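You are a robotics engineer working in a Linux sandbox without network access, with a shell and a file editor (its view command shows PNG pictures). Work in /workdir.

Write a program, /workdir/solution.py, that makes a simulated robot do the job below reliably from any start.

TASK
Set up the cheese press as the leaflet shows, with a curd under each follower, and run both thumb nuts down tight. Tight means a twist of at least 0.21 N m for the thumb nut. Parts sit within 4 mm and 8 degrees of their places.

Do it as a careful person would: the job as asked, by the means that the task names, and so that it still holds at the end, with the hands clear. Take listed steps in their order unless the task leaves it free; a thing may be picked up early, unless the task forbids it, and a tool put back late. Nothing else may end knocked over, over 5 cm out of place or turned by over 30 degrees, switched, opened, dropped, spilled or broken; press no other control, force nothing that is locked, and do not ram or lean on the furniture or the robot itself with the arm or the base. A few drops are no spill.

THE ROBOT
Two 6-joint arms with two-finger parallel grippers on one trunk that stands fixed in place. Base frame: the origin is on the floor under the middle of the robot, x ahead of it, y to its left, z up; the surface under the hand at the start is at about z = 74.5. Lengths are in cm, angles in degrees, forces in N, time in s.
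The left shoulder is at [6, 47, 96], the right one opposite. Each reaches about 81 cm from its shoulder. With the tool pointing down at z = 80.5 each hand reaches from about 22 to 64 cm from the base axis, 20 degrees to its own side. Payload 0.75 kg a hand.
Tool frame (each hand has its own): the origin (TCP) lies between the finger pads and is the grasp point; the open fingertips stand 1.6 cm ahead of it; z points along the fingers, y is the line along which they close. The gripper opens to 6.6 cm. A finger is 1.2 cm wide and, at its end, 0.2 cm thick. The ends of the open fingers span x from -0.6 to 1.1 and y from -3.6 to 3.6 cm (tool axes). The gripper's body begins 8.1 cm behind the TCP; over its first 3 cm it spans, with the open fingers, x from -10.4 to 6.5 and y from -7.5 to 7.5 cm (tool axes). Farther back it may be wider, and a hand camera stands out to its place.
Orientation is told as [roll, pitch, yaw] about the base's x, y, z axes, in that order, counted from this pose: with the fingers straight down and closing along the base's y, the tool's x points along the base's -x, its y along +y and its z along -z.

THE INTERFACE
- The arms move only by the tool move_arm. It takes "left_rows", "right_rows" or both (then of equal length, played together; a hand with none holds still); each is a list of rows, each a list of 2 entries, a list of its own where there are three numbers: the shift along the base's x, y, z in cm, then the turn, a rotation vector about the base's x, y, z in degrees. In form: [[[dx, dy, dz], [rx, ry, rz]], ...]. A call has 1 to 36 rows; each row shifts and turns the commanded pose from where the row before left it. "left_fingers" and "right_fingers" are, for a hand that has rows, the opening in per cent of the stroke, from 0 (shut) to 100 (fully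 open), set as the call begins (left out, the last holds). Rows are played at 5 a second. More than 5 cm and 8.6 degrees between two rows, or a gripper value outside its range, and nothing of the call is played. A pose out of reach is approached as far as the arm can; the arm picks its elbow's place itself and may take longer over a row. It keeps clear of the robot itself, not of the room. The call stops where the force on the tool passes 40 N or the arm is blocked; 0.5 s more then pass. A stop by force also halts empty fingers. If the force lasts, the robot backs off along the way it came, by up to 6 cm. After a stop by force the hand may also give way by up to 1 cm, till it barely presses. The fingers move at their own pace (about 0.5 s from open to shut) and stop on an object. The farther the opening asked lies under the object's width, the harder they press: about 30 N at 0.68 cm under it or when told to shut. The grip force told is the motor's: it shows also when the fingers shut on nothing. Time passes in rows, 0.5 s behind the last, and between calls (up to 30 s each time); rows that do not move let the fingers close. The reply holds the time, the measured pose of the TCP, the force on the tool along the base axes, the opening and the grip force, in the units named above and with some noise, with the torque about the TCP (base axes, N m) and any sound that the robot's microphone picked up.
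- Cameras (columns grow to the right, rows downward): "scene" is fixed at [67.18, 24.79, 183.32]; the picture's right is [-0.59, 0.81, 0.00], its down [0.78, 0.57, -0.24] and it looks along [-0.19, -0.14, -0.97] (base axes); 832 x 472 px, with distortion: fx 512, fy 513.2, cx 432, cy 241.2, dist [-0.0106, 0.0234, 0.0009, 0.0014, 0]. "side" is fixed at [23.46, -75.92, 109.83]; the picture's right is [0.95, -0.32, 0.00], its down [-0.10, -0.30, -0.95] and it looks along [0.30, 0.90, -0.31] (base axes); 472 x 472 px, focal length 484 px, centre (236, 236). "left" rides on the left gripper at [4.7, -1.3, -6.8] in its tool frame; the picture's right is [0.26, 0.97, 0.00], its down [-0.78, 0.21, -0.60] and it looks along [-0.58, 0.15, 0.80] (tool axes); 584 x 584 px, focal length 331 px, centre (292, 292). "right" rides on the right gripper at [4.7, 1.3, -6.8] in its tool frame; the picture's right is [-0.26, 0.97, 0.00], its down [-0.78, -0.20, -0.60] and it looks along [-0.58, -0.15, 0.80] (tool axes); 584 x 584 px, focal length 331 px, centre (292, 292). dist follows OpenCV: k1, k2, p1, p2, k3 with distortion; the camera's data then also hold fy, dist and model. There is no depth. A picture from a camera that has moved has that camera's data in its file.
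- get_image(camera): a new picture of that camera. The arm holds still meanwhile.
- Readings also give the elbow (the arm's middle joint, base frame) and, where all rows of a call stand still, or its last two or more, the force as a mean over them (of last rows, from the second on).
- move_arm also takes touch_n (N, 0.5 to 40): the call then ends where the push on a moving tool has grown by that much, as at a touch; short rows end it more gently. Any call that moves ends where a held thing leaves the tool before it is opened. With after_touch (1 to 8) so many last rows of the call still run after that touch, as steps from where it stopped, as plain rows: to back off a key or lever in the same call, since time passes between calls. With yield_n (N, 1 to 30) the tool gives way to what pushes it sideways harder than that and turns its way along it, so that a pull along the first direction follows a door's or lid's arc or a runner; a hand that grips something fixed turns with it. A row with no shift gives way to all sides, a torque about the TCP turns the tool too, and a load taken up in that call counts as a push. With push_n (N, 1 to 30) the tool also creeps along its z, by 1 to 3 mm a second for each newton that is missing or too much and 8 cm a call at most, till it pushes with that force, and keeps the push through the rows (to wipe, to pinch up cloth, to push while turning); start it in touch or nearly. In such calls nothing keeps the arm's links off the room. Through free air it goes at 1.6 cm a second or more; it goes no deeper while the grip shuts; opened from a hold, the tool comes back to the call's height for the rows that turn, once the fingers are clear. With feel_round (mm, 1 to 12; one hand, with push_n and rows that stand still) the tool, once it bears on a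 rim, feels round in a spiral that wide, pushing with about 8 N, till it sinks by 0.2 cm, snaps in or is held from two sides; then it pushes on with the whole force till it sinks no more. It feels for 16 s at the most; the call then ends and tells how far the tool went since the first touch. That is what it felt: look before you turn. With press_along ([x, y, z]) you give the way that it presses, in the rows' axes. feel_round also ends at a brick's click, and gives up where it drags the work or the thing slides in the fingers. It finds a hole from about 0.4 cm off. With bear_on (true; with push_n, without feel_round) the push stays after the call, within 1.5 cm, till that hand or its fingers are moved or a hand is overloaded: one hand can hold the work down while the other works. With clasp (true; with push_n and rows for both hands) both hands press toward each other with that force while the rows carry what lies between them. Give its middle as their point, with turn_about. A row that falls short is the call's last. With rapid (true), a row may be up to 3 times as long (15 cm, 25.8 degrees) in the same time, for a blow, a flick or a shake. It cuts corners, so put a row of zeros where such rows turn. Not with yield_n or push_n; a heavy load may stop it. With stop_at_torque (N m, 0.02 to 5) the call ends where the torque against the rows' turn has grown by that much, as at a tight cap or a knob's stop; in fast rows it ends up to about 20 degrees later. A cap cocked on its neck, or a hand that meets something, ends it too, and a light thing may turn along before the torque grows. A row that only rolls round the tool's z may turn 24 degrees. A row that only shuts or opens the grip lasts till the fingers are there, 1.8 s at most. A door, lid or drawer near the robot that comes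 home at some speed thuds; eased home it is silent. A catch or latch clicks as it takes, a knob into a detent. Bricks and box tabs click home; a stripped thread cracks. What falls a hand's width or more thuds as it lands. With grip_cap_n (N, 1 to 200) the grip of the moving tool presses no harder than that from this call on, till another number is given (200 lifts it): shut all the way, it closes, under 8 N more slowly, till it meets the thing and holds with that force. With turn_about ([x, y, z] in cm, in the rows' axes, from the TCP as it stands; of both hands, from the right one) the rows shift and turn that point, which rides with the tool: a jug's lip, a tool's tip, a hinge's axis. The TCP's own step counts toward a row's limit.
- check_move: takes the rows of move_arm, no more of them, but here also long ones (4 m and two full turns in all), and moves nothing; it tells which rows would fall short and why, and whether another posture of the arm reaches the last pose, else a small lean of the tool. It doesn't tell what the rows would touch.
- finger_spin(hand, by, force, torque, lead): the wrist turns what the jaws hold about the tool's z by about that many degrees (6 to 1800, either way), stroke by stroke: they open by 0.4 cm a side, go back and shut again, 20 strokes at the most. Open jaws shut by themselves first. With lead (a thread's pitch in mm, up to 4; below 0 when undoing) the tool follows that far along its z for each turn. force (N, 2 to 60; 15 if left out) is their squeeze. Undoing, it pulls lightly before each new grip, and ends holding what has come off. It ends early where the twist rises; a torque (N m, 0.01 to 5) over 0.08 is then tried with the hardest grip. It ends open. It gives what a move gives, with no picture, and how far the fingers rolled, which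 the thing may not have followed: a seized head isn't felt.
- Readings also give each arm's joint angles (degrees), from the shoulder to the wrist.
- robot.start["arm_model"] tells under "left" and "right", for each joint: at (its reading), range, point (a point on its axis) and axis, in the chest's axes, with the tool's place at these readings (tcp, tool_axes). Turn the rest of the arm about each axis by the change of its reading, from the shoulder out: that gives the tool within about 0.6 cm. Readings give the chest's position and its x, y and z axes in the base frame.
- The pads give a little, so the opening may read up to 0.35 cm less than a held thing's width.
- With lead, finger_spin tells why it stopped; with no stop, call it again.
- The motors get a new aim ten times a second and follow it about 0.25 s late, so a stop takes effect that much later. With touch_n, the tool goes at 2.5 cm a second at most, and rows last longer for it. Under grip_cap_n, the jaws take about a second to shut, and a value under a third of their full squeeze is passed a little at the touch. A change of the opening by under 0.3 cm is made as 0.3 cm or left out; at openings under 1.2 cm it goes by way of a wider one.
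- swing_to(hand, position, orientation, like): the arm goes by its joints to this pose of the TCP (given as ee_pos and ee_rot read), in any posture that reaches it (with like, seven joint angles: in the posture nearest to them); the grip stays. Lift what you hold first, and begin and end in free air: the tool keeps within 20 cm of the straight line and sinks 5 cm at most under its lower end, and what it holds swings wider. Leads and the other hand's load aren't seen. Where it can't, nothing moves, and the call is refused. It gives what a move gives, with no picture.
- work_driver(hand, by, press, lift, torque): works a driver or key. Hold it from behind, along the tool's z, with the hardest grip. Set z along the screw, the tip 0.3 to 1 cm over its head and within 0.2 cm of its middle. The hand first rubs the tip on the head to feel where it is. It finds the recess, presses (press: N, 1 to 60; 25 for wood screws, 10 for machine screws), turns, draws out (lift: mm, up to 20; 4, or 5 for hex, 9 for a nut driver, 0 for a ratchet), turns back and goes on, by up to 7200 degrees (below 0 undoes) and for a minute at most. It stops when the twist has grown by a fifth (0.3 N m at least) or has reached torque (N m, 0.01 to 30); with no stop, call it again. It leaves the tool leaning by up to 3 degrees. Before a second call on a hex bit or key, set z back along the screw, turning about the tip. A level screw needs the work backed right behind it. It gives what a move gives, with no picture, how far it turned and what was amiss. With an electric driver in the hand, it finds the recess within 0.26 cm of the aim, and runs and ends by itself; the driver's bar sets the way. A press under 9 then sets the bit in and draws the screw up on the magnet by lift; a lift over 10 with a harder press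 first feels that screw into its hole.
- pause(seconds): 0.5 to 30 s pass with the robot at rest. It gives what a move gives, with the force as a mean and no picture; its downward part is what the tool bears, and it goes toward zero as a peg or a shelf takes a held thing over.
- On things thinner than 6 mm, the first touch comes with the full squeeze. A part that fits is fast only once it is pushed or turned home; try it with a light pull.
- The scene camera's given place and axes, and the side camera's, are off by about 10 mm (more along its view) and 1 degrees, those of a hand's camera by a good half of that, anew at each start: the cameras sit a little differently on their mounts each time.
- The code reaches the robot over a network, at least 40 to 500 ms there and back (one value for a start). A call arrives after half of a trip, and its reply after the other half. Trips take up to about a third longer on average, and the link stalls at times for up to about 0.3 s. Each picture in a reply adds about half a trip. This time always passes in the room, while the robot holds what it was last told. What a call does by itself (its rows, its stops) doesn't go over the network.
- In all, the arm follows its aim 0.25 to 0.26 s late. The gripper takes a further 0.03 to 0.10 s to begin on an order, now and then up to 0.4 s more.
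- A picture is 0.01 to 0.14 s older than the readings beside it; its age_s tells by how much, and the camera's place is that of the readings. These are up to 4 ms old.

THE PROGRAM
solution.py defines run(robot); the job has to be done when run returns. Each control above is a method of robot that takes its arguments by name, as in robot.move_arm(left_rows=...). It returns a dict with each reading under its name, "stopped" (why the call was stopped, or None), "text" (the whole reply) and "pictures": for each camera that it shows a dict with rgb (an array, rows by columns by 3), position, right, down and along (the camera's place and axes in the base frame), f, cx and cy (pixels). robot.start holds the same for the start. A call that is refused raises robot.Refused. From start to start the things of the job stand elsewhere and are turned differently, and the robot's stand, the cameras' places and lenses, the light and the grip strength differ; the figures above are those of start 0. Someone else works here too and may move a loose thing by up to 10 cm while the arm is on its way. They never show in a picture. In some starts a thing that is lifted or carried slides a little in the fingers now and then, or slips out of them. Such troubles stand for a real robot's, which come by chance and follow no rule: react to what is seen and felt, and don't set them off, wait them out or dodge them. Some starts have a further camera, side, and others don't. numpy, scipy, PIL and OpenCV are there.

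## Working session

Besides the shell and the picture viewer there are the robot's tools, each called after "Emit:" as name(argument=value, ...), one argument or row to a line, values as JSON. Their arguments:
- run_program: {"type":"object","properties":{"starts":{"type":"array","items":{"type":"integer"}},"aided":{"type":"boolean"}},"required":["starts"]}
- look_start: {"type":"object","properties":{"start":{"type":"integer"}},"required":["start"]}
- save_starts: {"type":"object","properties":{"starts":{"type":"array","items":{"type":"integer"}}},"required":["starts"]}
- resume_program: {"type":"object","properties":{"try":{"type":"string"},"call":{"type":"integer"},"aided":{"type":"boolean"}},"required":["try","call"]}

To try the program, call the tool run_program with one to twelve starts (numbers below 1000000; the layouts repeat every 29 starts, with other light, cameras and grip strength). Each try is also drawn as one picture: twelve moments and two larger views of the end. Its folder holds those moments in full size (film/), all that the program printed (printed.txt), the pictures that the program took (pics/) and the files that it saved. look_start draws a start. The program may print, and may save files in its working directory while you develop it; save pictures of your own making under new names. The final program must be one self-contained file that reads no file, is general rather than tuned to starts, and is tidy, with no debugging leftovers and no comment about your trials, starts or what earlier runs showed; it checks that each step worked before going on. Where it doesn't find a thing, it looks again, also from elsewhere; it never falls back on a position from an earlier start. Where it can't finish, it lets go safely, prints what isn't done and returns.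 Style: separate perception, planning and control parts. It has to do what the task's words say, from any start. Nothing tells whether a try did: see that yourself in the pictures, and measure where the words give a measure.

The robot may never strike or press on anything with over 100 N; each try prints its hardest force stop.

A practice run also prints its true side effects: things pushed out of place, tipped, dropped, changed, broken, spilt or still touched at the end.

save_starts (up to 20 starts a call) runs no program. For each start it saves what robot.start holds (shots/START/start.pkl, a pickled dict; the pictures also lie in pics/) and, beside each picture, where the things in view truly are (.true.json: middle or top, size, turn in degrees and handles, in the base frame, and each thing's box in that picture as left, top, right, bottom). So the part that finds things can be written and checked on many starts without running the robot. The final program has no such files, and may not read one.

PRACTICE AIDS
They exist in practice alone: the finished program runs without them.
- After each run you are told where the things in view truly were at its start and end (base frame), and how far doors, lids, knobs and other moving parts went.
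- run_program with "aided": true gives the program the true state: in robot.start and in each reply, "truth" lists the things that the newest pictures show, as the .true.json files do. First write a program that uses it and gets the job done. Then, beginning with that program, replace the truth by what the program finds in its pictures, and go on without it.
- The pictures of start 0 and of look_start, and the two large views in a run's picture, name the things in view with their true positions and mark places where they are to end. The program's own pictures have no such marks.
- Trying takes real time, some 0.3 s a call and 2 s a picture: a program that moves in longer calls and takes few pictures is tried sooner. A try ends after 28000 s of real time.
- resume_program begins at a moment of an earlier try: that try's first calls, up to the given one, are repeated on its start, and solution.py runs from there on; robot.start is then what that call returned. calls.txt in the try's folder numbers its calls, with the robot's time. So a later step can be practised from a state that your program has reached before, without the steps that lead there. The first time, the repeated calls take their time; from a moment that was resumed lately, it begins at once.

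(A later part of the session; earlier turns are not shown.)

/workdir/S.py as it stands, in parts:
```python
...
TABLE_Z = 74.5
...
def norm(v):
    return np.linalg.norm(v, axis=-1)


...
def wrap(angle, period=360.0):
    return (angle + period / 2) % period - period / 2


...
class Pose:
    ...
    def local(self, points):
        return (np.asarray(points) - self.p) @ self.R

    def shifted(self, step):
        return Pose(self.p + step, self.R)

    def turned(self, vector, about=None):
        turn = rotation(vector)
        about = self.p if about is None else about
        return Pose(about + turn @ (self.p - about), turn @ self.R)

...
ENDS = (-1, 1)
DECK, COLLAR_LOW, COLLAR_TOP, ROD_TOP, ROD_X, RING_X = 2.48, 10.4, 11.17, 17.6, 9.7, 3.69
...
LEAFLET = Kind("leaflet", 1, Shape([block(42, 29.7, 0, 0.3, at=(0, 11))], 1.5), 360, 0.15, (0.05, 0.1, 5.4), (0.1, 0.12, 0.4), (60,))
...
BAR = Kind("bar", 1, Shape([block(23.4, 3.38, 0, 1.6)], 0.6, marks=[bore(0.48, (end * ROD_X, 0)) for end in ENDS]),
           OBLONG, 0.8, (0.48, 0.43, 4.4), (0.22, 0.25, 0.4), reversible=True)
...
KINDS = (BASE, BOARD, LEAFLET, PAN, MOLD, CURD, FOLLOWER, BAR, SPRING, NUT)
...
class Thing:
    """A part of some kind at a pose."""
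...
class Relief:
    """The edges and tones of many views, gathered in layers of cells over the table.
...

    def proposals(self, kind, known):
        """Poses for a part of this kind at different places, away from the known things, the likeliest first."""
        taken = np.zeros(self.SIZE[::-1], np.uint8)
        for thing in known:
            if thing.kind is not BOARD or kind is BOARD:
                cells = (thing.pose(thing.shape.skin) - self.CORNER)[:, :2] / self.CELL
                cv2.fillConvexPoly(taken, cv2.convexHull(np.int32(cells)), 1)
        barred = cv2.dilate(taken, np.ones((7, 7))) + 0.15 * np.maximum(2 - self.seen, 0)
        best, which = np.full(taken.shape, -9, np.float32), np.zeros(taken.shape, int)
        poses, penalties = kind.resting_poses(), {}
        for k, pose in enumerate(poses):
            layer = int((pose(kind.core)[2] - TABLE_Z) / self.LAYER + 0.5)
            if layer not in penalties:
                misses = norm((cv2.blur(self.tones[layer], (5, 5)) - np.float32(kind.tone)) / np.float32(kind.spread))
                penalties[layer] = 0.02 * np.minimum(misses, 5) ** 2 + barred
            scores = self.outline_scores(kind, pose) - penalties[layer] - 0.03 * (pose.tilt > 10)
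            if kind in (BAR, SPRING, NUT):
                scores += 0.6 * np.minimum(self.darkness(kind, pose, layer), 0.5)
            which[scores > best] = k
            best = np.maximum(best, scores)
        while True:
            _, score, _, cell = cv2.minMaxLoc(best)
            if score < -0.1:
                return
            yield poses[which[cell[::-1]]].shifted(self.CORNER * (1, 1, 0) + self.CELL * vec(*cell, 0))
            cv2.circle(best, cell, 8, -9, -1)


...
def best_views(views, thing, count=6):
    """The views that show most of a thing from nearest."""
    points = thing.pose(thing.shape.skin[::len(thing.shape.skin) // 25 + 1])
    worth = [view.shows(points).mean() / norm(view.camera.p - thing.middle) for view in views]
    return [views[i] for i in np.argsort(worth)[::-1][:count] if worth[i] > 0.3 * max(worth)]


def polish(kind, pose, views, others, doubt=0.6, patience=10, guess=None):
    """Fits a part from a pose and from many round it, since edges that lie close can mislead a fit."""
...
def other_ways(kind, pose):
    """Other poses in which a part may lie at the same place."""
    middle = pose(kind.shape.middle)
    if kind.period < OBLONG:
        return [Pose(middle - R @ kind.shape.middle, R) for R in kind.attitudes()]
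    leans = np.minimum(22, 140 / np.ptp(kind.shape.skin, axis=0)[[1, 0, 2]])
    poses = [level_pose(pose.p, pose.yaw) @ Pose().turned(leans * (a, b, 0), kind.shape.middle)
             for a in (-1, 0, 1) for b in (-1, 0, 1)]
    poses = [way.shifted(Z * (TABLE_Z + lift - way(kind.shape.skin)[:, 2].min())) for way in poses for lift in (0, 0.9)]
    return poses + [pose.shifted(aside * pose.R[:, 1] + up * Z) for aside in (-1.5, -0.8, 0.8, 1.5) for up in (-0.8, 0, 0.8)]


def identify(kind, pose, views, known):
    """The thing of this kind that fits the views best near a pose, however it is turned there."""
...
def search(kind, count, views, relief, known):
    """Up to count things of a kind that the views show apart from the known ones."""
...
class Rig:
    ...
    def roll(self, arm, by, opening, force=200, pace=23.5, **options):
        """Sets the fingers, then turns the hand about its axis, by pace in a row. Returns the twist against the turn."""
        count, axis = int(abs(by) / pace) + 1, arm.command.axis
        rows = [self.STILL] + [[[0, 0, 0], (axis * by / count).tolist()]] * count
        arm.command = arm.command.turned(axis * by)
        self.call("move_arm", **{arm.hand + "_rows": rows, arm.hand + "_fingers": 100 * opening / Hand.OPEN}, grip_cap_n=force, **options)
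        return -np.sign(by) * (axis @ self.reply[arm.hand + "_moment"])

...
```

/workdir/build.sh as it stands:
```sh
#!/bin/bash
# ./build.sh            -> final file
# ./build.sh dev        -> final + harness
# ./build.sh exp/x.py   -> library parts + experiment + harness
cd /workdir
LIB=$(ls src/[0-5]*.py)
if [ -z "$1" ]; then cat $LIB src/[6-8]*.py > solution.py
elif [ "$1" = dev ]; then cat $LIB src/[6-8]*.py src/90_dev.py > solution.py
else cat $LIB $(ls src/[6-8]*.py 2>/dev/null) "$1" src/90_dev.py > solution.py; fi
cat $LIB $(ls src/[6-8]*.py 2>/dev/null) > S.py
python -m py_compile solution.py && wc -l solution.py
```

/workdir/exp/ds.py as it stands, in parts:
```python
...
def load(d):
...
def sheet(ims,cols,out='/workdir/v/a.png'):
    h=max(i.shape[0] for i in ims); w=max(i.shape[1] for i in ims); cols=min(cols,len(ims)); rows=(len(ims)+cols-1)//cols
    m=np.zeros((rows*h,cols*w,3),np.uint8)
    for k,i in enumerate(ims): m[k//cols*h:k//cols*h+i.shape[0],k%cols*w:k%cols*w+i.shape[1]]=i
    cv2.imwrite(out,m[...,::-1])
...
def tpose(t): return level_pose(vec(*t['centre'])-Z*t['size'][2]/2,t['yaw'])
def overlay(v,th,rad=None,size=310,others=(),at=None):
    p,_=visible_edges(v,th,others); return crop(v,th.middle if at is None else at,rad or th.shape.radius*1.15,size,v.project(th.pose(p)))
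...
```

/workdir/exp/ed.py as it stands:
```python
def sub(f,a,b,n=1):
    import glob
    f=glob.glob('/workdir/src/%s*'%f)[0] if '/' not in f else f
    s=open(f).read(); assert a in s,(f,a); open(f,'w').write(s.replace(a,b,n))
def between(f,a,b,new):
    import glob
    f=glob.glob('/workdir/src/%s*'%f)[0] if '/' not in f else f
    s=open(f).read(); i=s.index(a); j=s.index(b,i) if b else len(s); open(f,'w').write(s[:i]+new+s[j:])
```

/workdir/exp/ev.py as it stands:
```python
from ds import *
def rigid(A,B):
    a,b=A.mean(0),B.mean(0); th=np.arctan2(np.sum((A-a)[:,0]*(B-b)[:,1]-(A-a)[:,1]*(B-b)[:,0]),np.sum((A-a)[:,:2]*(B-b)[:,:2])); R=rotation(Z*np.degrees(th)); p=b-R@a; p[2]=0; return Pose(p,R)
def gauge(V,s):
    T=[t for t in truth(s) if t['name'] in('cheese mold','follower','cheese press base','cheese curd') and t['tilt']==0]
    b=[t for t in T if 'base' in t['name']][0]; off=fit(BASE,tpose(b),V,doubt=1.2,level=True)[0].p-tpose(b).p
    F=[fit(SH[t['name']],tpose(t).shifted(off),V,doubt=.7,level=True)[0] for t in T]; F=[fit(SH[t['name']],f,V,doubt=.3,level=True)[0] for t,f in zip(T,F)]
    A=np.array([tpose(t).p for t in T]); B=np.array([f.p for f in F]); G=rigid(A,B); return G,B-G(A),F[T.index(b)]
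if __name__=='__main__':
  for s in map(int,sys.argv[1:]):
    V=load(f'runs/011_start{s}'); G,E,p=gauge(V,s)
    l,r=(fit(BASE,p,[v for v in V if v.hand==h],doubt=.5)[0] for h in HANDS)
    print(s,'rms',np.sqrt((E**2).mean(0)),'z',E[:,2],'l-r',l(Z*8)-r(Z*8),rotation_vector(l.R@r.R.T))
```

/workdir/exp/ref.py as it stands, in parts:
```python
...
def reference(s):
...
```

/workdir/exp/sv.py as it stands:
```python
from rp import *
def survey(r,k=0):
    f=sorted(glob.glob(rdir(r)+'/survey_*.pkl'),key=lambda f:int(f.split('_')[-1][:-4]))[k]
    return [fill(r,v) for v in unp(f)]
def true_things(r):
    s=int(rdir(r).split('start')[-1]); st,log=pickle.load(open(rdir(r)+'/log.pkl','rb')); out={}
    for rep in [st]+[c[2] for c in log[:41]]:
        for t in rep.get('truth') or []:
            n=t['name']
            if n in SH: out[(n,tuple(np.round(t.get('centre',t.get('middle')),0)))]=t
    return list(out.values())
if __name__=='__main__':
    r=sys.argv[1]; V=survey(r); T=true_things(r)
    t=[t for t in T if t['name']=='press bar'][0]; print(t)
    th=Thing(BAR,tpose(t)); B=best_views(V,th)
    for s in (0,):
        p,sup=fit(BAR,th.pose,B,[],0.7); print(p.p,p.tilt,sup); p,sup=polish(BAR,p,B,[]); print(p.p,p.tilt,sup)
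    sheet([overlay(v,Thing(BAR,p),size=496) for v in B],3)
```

```bash
cd /workdir; export OMP_NUM_THREADS=1; grep -E "identify bar|calibrate" runs/027_start5/dev.txt | head -30 | cut -c1-100; cat > exp/b7.py <<'E'
from sv import *
import time
r=sys.argv[1]; V=survey(r,int(sys.argv[2]) if len(sys.argv)>2 else 0); T=true_things(r); R=Relief(V)
known=[Thing(SH[t['name']],tpose(t)) for t in T if SH[t['name']] in KINDS[:7]]
t=[t for t in T if t['name']=='press bar'][0]; th=Thing(BAR,tpose(t)); print('true',th.middle,th.pose.yaw,th.pose.tilt)
B=best_views(V,th); p,s=polish(BAR,th.pose,B,known); print('from truth',p(BAR.shape.middle),p.tilt,s)
for pose in itertools.islice(R.proposals(BAR,known),4):
    f=identify(BAR,pose,V,known); print(th.pose.local(pose(BAR.shape.middle))-BAR.shape.middle,round(wrap(pose.yaw-th.pose.yaw,180),1),'->',f and (th.pose.local(f.middle)-BAR.shape.middle,f.support))
sheet([overlay(v,Thing(BAR,p),size=496) for v in B],3)
E
python exp/b7.py 027_start5
```

```text
calibrate 317
    identify bar [ 63.  -25.5  76.3] -> None
    identify bar [52.25 54.25 74.5 ] -> None
    identify bar [ 63.25 -27.5   74.5 ] -> None
    identify bar [47.5 62.5 74.5] -> None
    identify bar [19.75 14.   74.5 ] -> None
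    identify bar [ 64.   -22.25  74.5 ] -> None
    identify bar [ 20.   -13.25  74.5 ] -> None
    identify bar [ 62.   -23.25  76.3 ] -> None
calibrate 520
    identify bar [ 63.  -25.5  76.3] -> None
    identify bar [ 64.   -22.25  74.5 ] -> None
    identify bar [ 62.   -23.25  76.3 ] -> None
    identify bar [18.25 14.   74.5 ] -> None
    identify bar [19.25 16.   74.5 ] -> None
    identify bar [ 63.25 -27.5   74.5 ] -> None
    identify bar [19.75 19.   76.3 ] -> None
    identify bar [ 19.5 -13.   75.4] -> None
calibrate 566
    identify bar [ 63.  -25.5  76.3] -> [ 64.23 -25.51  78.3 ] 0.36
    identify bar [ 63.25 -23.    75.4 ] -> None
    identify bar [19.5 20.  76.3] -> None
    identify bar [ 63.25 -27.5   74.5 ] -> None
    identify bar [ 24.   -43.25  75.4 ] -> None
    identify bar [ 63.5 -29.5  74.5] -> None
    identify bar [20.5  22.75 76.3 ] -> None
    identify bar [23.75 26.5  75.4 ] -> None
    identify bar [24.75 23.75 75.4 ] -> None
    identify bar [ 20.   -14.75  74.5 ] -> None
    identify bar [ 17.25 -11.    75.4 ] -> None
true [ 64.6 -25.5  77.1] 88.0 0.0
from truth [ 64.35 -25.57  77.07] 1.4735654989880065 0.5178750883182485
[-0.06  1.6  -0.  ] 7.4 -> None
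[79.27 15.13 -1.8 ] -19.3 -> None
[-2.05  1.28 -1.8 ] 7.4 -> None
[87.35 20.16 -1.8 ] -84.2 -> None
```

View /workdir/v/a.png

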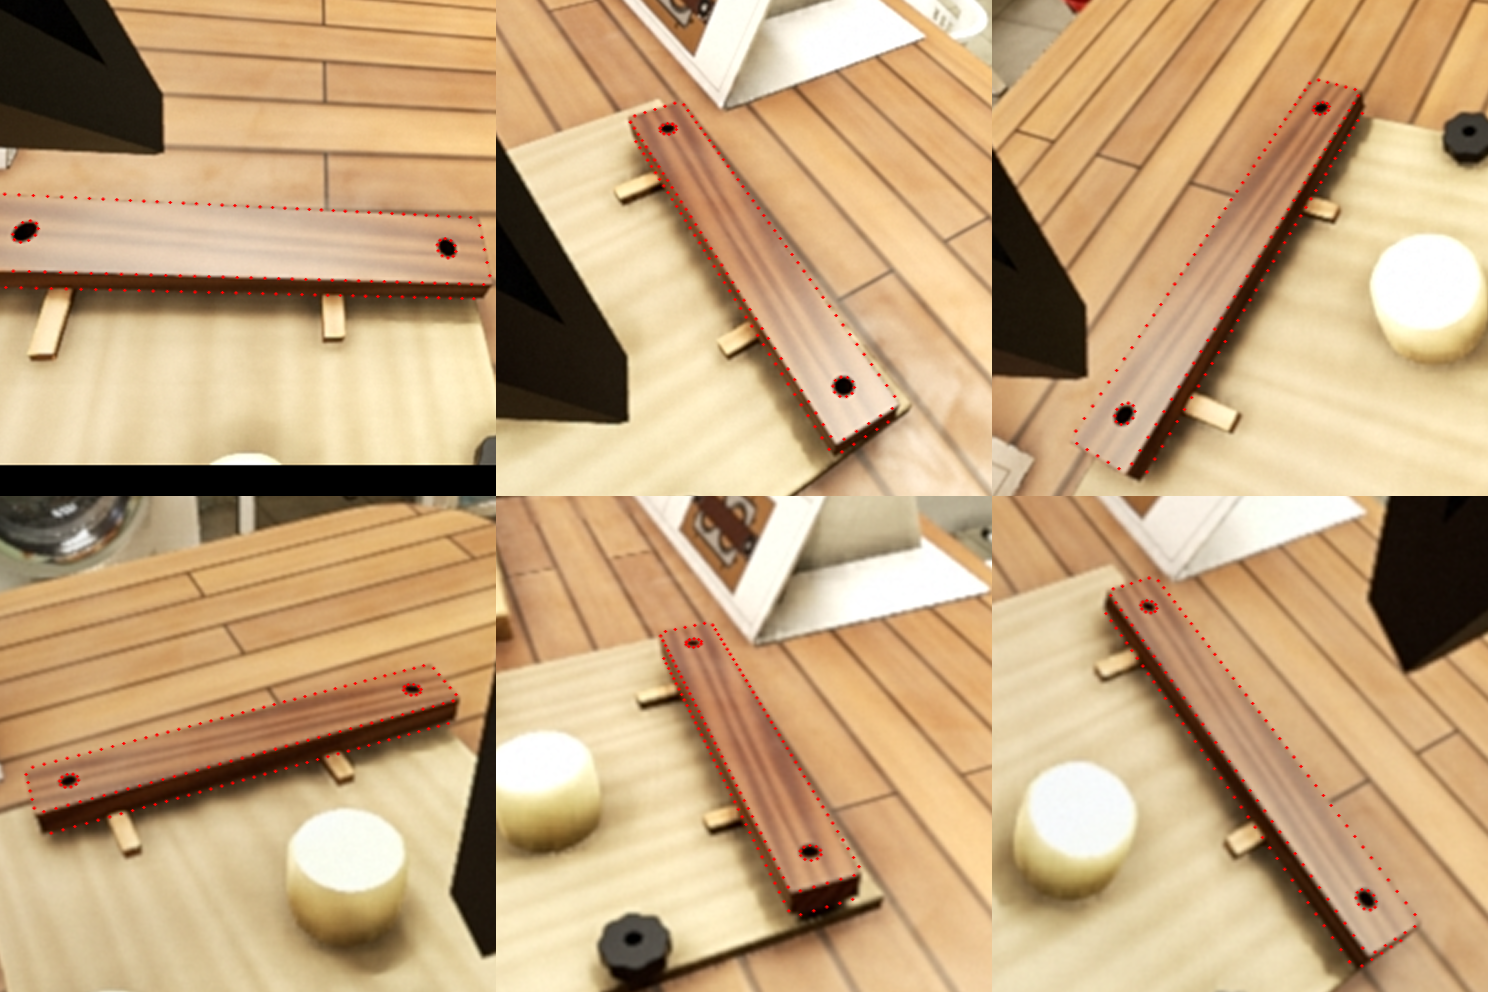

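```bash
cd /workdir; export OMP_NUM_THREADS=1; PYTHONPATH=exp python - <<'E'
from ed import *
sub('30','''    def proposals(self, kind, known):''','''    def holes(self, pose):
        """For each cell, how clearly both holes of a bar at pose would show there as dark spots."""
        brightness = self.tones[int((pose.p[2] + BAR.shape.height - TABLE_Z) / self.LAYER + 0.5), ..., 2]
        spots = cv2.dilate(cv2.blur(brightness, (9, 9)) - cv2.blur(brightness, (3, 3)), np.ones((3, 3)))
        step = np.rint(ROD_X * pose.R[:2, 0] / self.CELL).astype(int)
        return np.clip(np.minimum(*(np.roll(spots, end * step, (1, 0)) for end in ENDS)), 0, 0.6)

    def proposals(self, kind, known):''')
sub('30','''            which[scores > best] = k''','''            if kind is BAR:
                scores += 0.7 * self.holes(pose)
            which[scores > best] = k''')
sub('30','''    poses = [way.shifted(Z * (TABLE_Z + lift - way(kind.shape.skin)[:, 2].min())) for way in poses for lift in (0, 0.9)]
    return poses + [pose.shifted(aside * pose.R[:, 1] + up * Z) for aside in (-1.5, -0.8, 0.8, 1.5) for up in (-0.8, 0, 0.8)]''',
'''    poses = [way.shifted(Z * (TABLE_Z + lift - way(kind.shape.skin)[:, 2].min())) for way in poses for lift in (0, 0.9)]
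    return poses + [pose.turned(Z * turn).shifted(aside * pose.R[:, 1]) for aside in (-1.3, 0, 1.3) for turn in (-6, 0, 6)]''')
E
./build.sh dev; cat > exp/b8.py <<'E'
from sv import *
import ref
def test(name,V,true):
    R=Relief(V); known=[t for t in true if t.kind in KINDS[:7]]; th=[t for t in true if t.kind is BAR][0]; line='%s tilt %.0f'%(name,min(th.pose.tilt,180-th.pose.tilt))
    for pose in itertools.islice(R.proposals(BAR,known),1):
        f=identify(BAR,pose,V,known); line+=' prop %s %.0f -> %s'%((th.pose.local(pose(BAR.shape.middle))-BAR.shape.middle).round(1),wrap(pose.yaw-th.pose.yaw,180),f and '%.2f sup %.2f'%(norm(f.middle-th.middle),f.support))
    print(line,flush=True)
for d in sorted(glob.glob('/workdir/runs/027*')): test(d[-6:],survey(d),[Thing(SH[t['name']],tpose(t)) for t in true_things(d)])
for d in sorted(glob.glob('/workdir/runs/011*')):
    s=int(d.split('start')[-1]); test(s,ref.load(d),[Thing(SH[n],p) for n,p,_,_ in ref.reference(s)])
E
python exp/b8.py
```

```text
2235 solution.py
start1 tilt 0 prop [ 0.2 -0.1 -0. ] 1 -> 0.14 sup 0.61
start2 tilt 0 prop [-0.1  0.8 -0.6] 4 -> 0.28 sup 0.62
start3 tilt 0 prop [ 0.8 -0.5 -0. ] -2 -> 0.83 sup 0.57
start4 tilt 0 prop [ 0.5  0.1 -0.3] 2 -> 0.88 sup 0.61
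start5 tilt 0 prop [-0.   0.3 -0. ] -0 -> 0.28 sup 0.52
start6 tilt 0 prop [ 0.4  0.6 -0. ] 6 -> 0.72 sup 0.65
0 tilt 0 prop [-0.1 -0.3  0.1] 0 -> 0.08 sup 0.62
1 tilt 0 prop [-0.1 -0.3  0. ] 0 -> 0.01 sup 0.60
10 tilt 20 prop [ 0.1  0.4 -0.3] 2 -> 0.01 sup 0.53
12 tilt 2 prop [1.3 1.7 0.1] 1 -> 2.29 sup 0.39
13 tilt 23 prop [ -5.4  42.1 -17.9] -11 -> None
14 tilt 1 prop [-0.  -0.3  0.1] 1 -> 0.08 sup 0.54
16 tilt 0 prop [ 0.  -0.1  0. ] 0 -> 0.01 sup 0.62
2 tilt 7 prop [ 0.1  0.7 -0.7] 4 -> 0.03 sup 0.63
23 tilt 6 prop [-0.1  0.2 -0.1] -5 -> 0.03 sup 0.63
27 tilt 0 prop [ 0.1 -0.2  0. ] 2 -> 0.01 sup 0.60
4 tilt 6 prop [ 0.7  0.9 -0.4] 2 -> 0.10 sup 0.58
9 tilt 6 prop [38.9 36.8 -4.4] -65 -> None
```

```bash
cd /workdir; export OMP_NUM_THREADS=1; cat > exp/b9.py <<'E'
from sv import *
import ref
ims=[]
for s in (12,13,9):
    V=ref.load('runs/011_start%d'%s); true=[Thing(SH[n],p) for n,p,_,_ in ref.reference(s)]
    R=Relief(V); known=[t for t in true if t.kind in KINDS[:7]]; th=[t for t in true if t.kind is BAR][0]
    known+=search(LEAFLET,1,V,R,known) if not any(t.kind is LEAFLET for t in known) else []
    h=Relief.holes
    for use in (1,0):
        Relief.holes=h if use else lambda *a:0
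        print(s,use,[(th.pose.local(p(BAR.shape.middle))-BAR.shape.middle).round(0).tolist() for p in itertools.islice(R.proposals(BAR,known),4)],[(norm(f.middle-th.middle).round(2),f.support.round(2)) for f in search(BAR,1,V,R,known)],flush=True)
    Relief.holes=h
    ims+=[overlay(v,th,size=330) for v in best_views(V,th)[:4]]
sheet(ims,4)
E
python exp/b9.py
```

```text
12 1 [[1.0, 2.0, 0.0], [27.0, -41.0, 1.0], [16.0, -20.0, -0.0], [22.0, -14.0, 1.0]] [(np.float64(2.29), np.float64(0.39))]
12 0 [[1.0, 2.0, 0.0], [4.0, 2.0, -1.0], [3.0, -90.0, -1.0], [1.0, -90.0, -2.0]] [(np.float64(2.29), np.float64(0.39))]
13 1 [[-5.0, 42.0, -18.0], [-5.0, 44.0, -20.0], [64.0, 58.0, -20.0], [9.0, 50.0, -20.0]] [(np.float64(0.02), np.float64(0.51))]
13 0 [[-1.0, 2.0, -1.0], [-0.0, -1.0, -0.0], [-3.0, 2.0, -1.0], [66.0, 59.0, -20.0]] [(np.float64(0.01), np.float64(0.51))]
9 1 [[39.0, 37.0, -4.0], [21.0, 36.0, -3.0], [18.0, 43.0, -1.0], [0.0, 1.0, -1.0]] [(np.float64(0.04), np.float64(0.46))]
9 0 [[-0.0, 0.0, -1.0], [2.0, 2.0, -1.0], [-0.0, 2.0, -1.0], [50.0, 20.0, -5.0]] [(np.float64(0.04), np.float64(0.46))]
```

View /workdir/v/a.png

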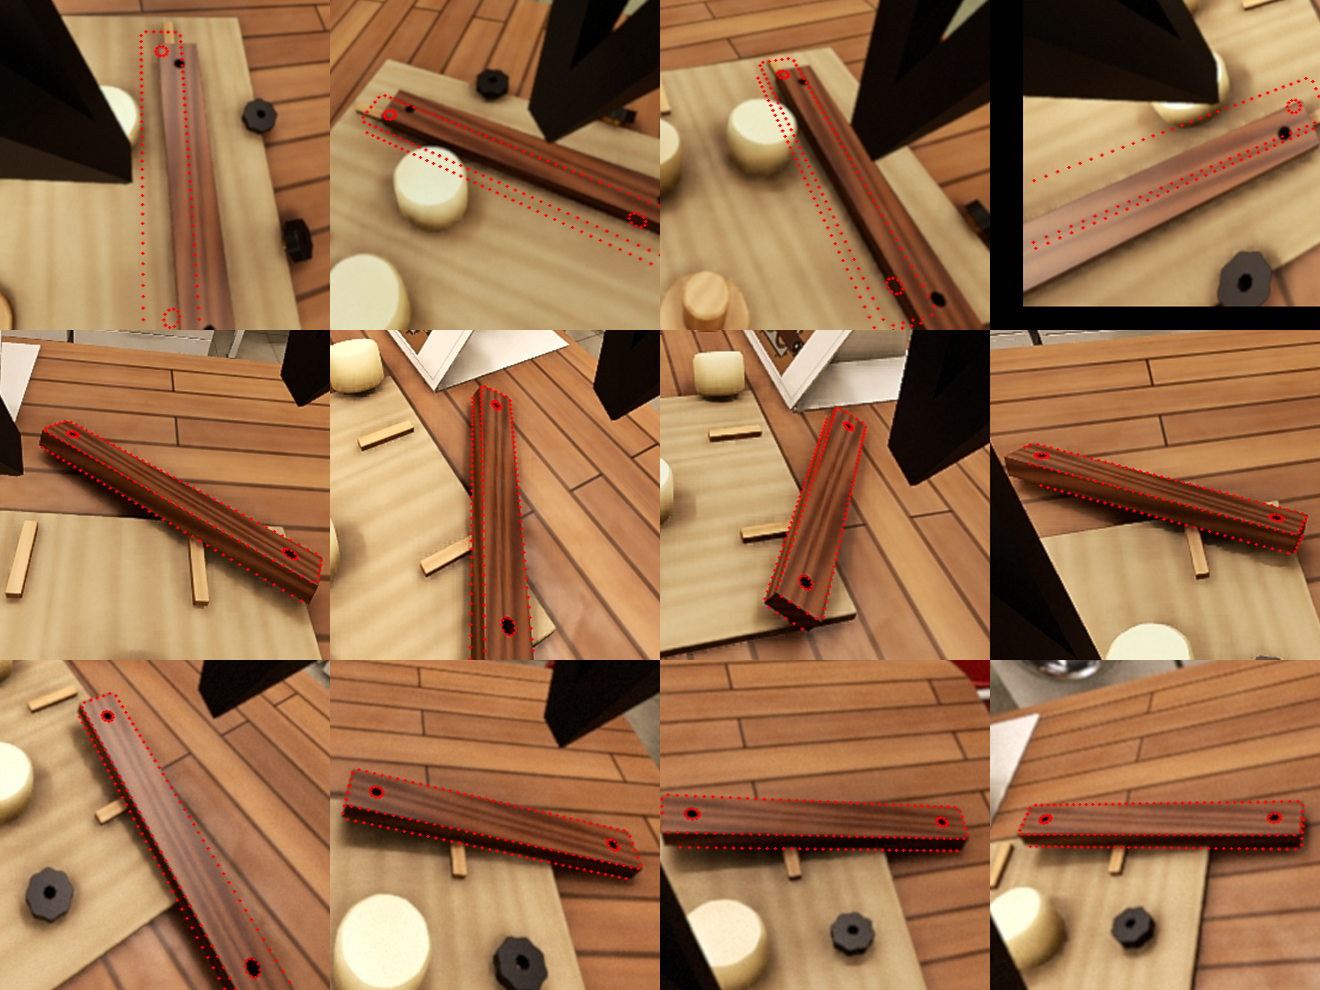

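```bash
cd /workdir; export OMP_NUM_THREADS=1; PYTHONPATH=exp python - <<'E'
from ed import *
sub('30','''np.ones((3, 3)))
        step =''','''np.ones((3, 3))) * (self.seen > 2)
        step =''')
sub('30','''0, 0.6)

    def proposals''','''0, 0.5)

    def proposals''')
sub('30','0.7 * self.holes(pose)','0.4 * self.holes(pose)')
E
./build.sh dev; python exp/b8.py
```

```text
2235 solution.py
start1 tilt 0 prop [ 0.2 -0.1 -0. ] 1 -> 0.14 sup 0.61
start2 tilt 0 prop [-0.1  0.8 -0.6] 4 -> 0.28 sup 0.62
start3 tilt 0 prop [ 0.7 -1.5 -0. ] 5 -> 0.83 sup 0.57
start4 tilt 0 prop [ 0.5  0.1 -0.3] 2 -> 0.88 sup 0.61
start5 tilt 0 prop [-0.1  1.6 -0. ] 7 -> 0.28 sup 0.52
start6 tilt 0 prop [ 0.4  0.6 -0. ] 6 -> 0.72 sup 0.65
0 tilt 0 prop [-0.1 -0.3  0.1] 0 -> 0.08 sup 0.62
1 tilt 0 prop [-0.1 -0.3  0. ] 0 -> 0.01 sup 0.60
10 tilt 20 prop [ 0.1  0.4 -0.3] 2 -> 0.01 sup 0.53
12 tilt 2 prop [1.3 1.7 0.1] 1 -> 2.29 sup 0.39
13 tilt 23 prop [0.  1.1 0. ] 8 -> 0.02 sup 0.51
14 tilt 1 prop [-0.  -0.3  0.1] 1 -> 0.08 sup 0.54
16 tilt 0 prop [ 0.  -0.1  0. ] 0 -> 0.01 sup 0.62
2 tilt 7 prop [ 0.1  0.7 -0.7] 4 -> 0.03 sup 0.63
23 tilt 6 prop [-0.1  0.2 -0.1] -5 -> 0.03 sup 0.63
27 tilt 0 prop [ 0.1 -1.2  0. ] 6 -> 0.01 sup 0.60
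4 tilt 6 prop [ 0.4  0.9 -0.4] 2 -> 0.10 sup 0.58
9 tilt 6 prop [ 0.1  0.6 -0.6] 3 -> 0.04 sup 0.46
```

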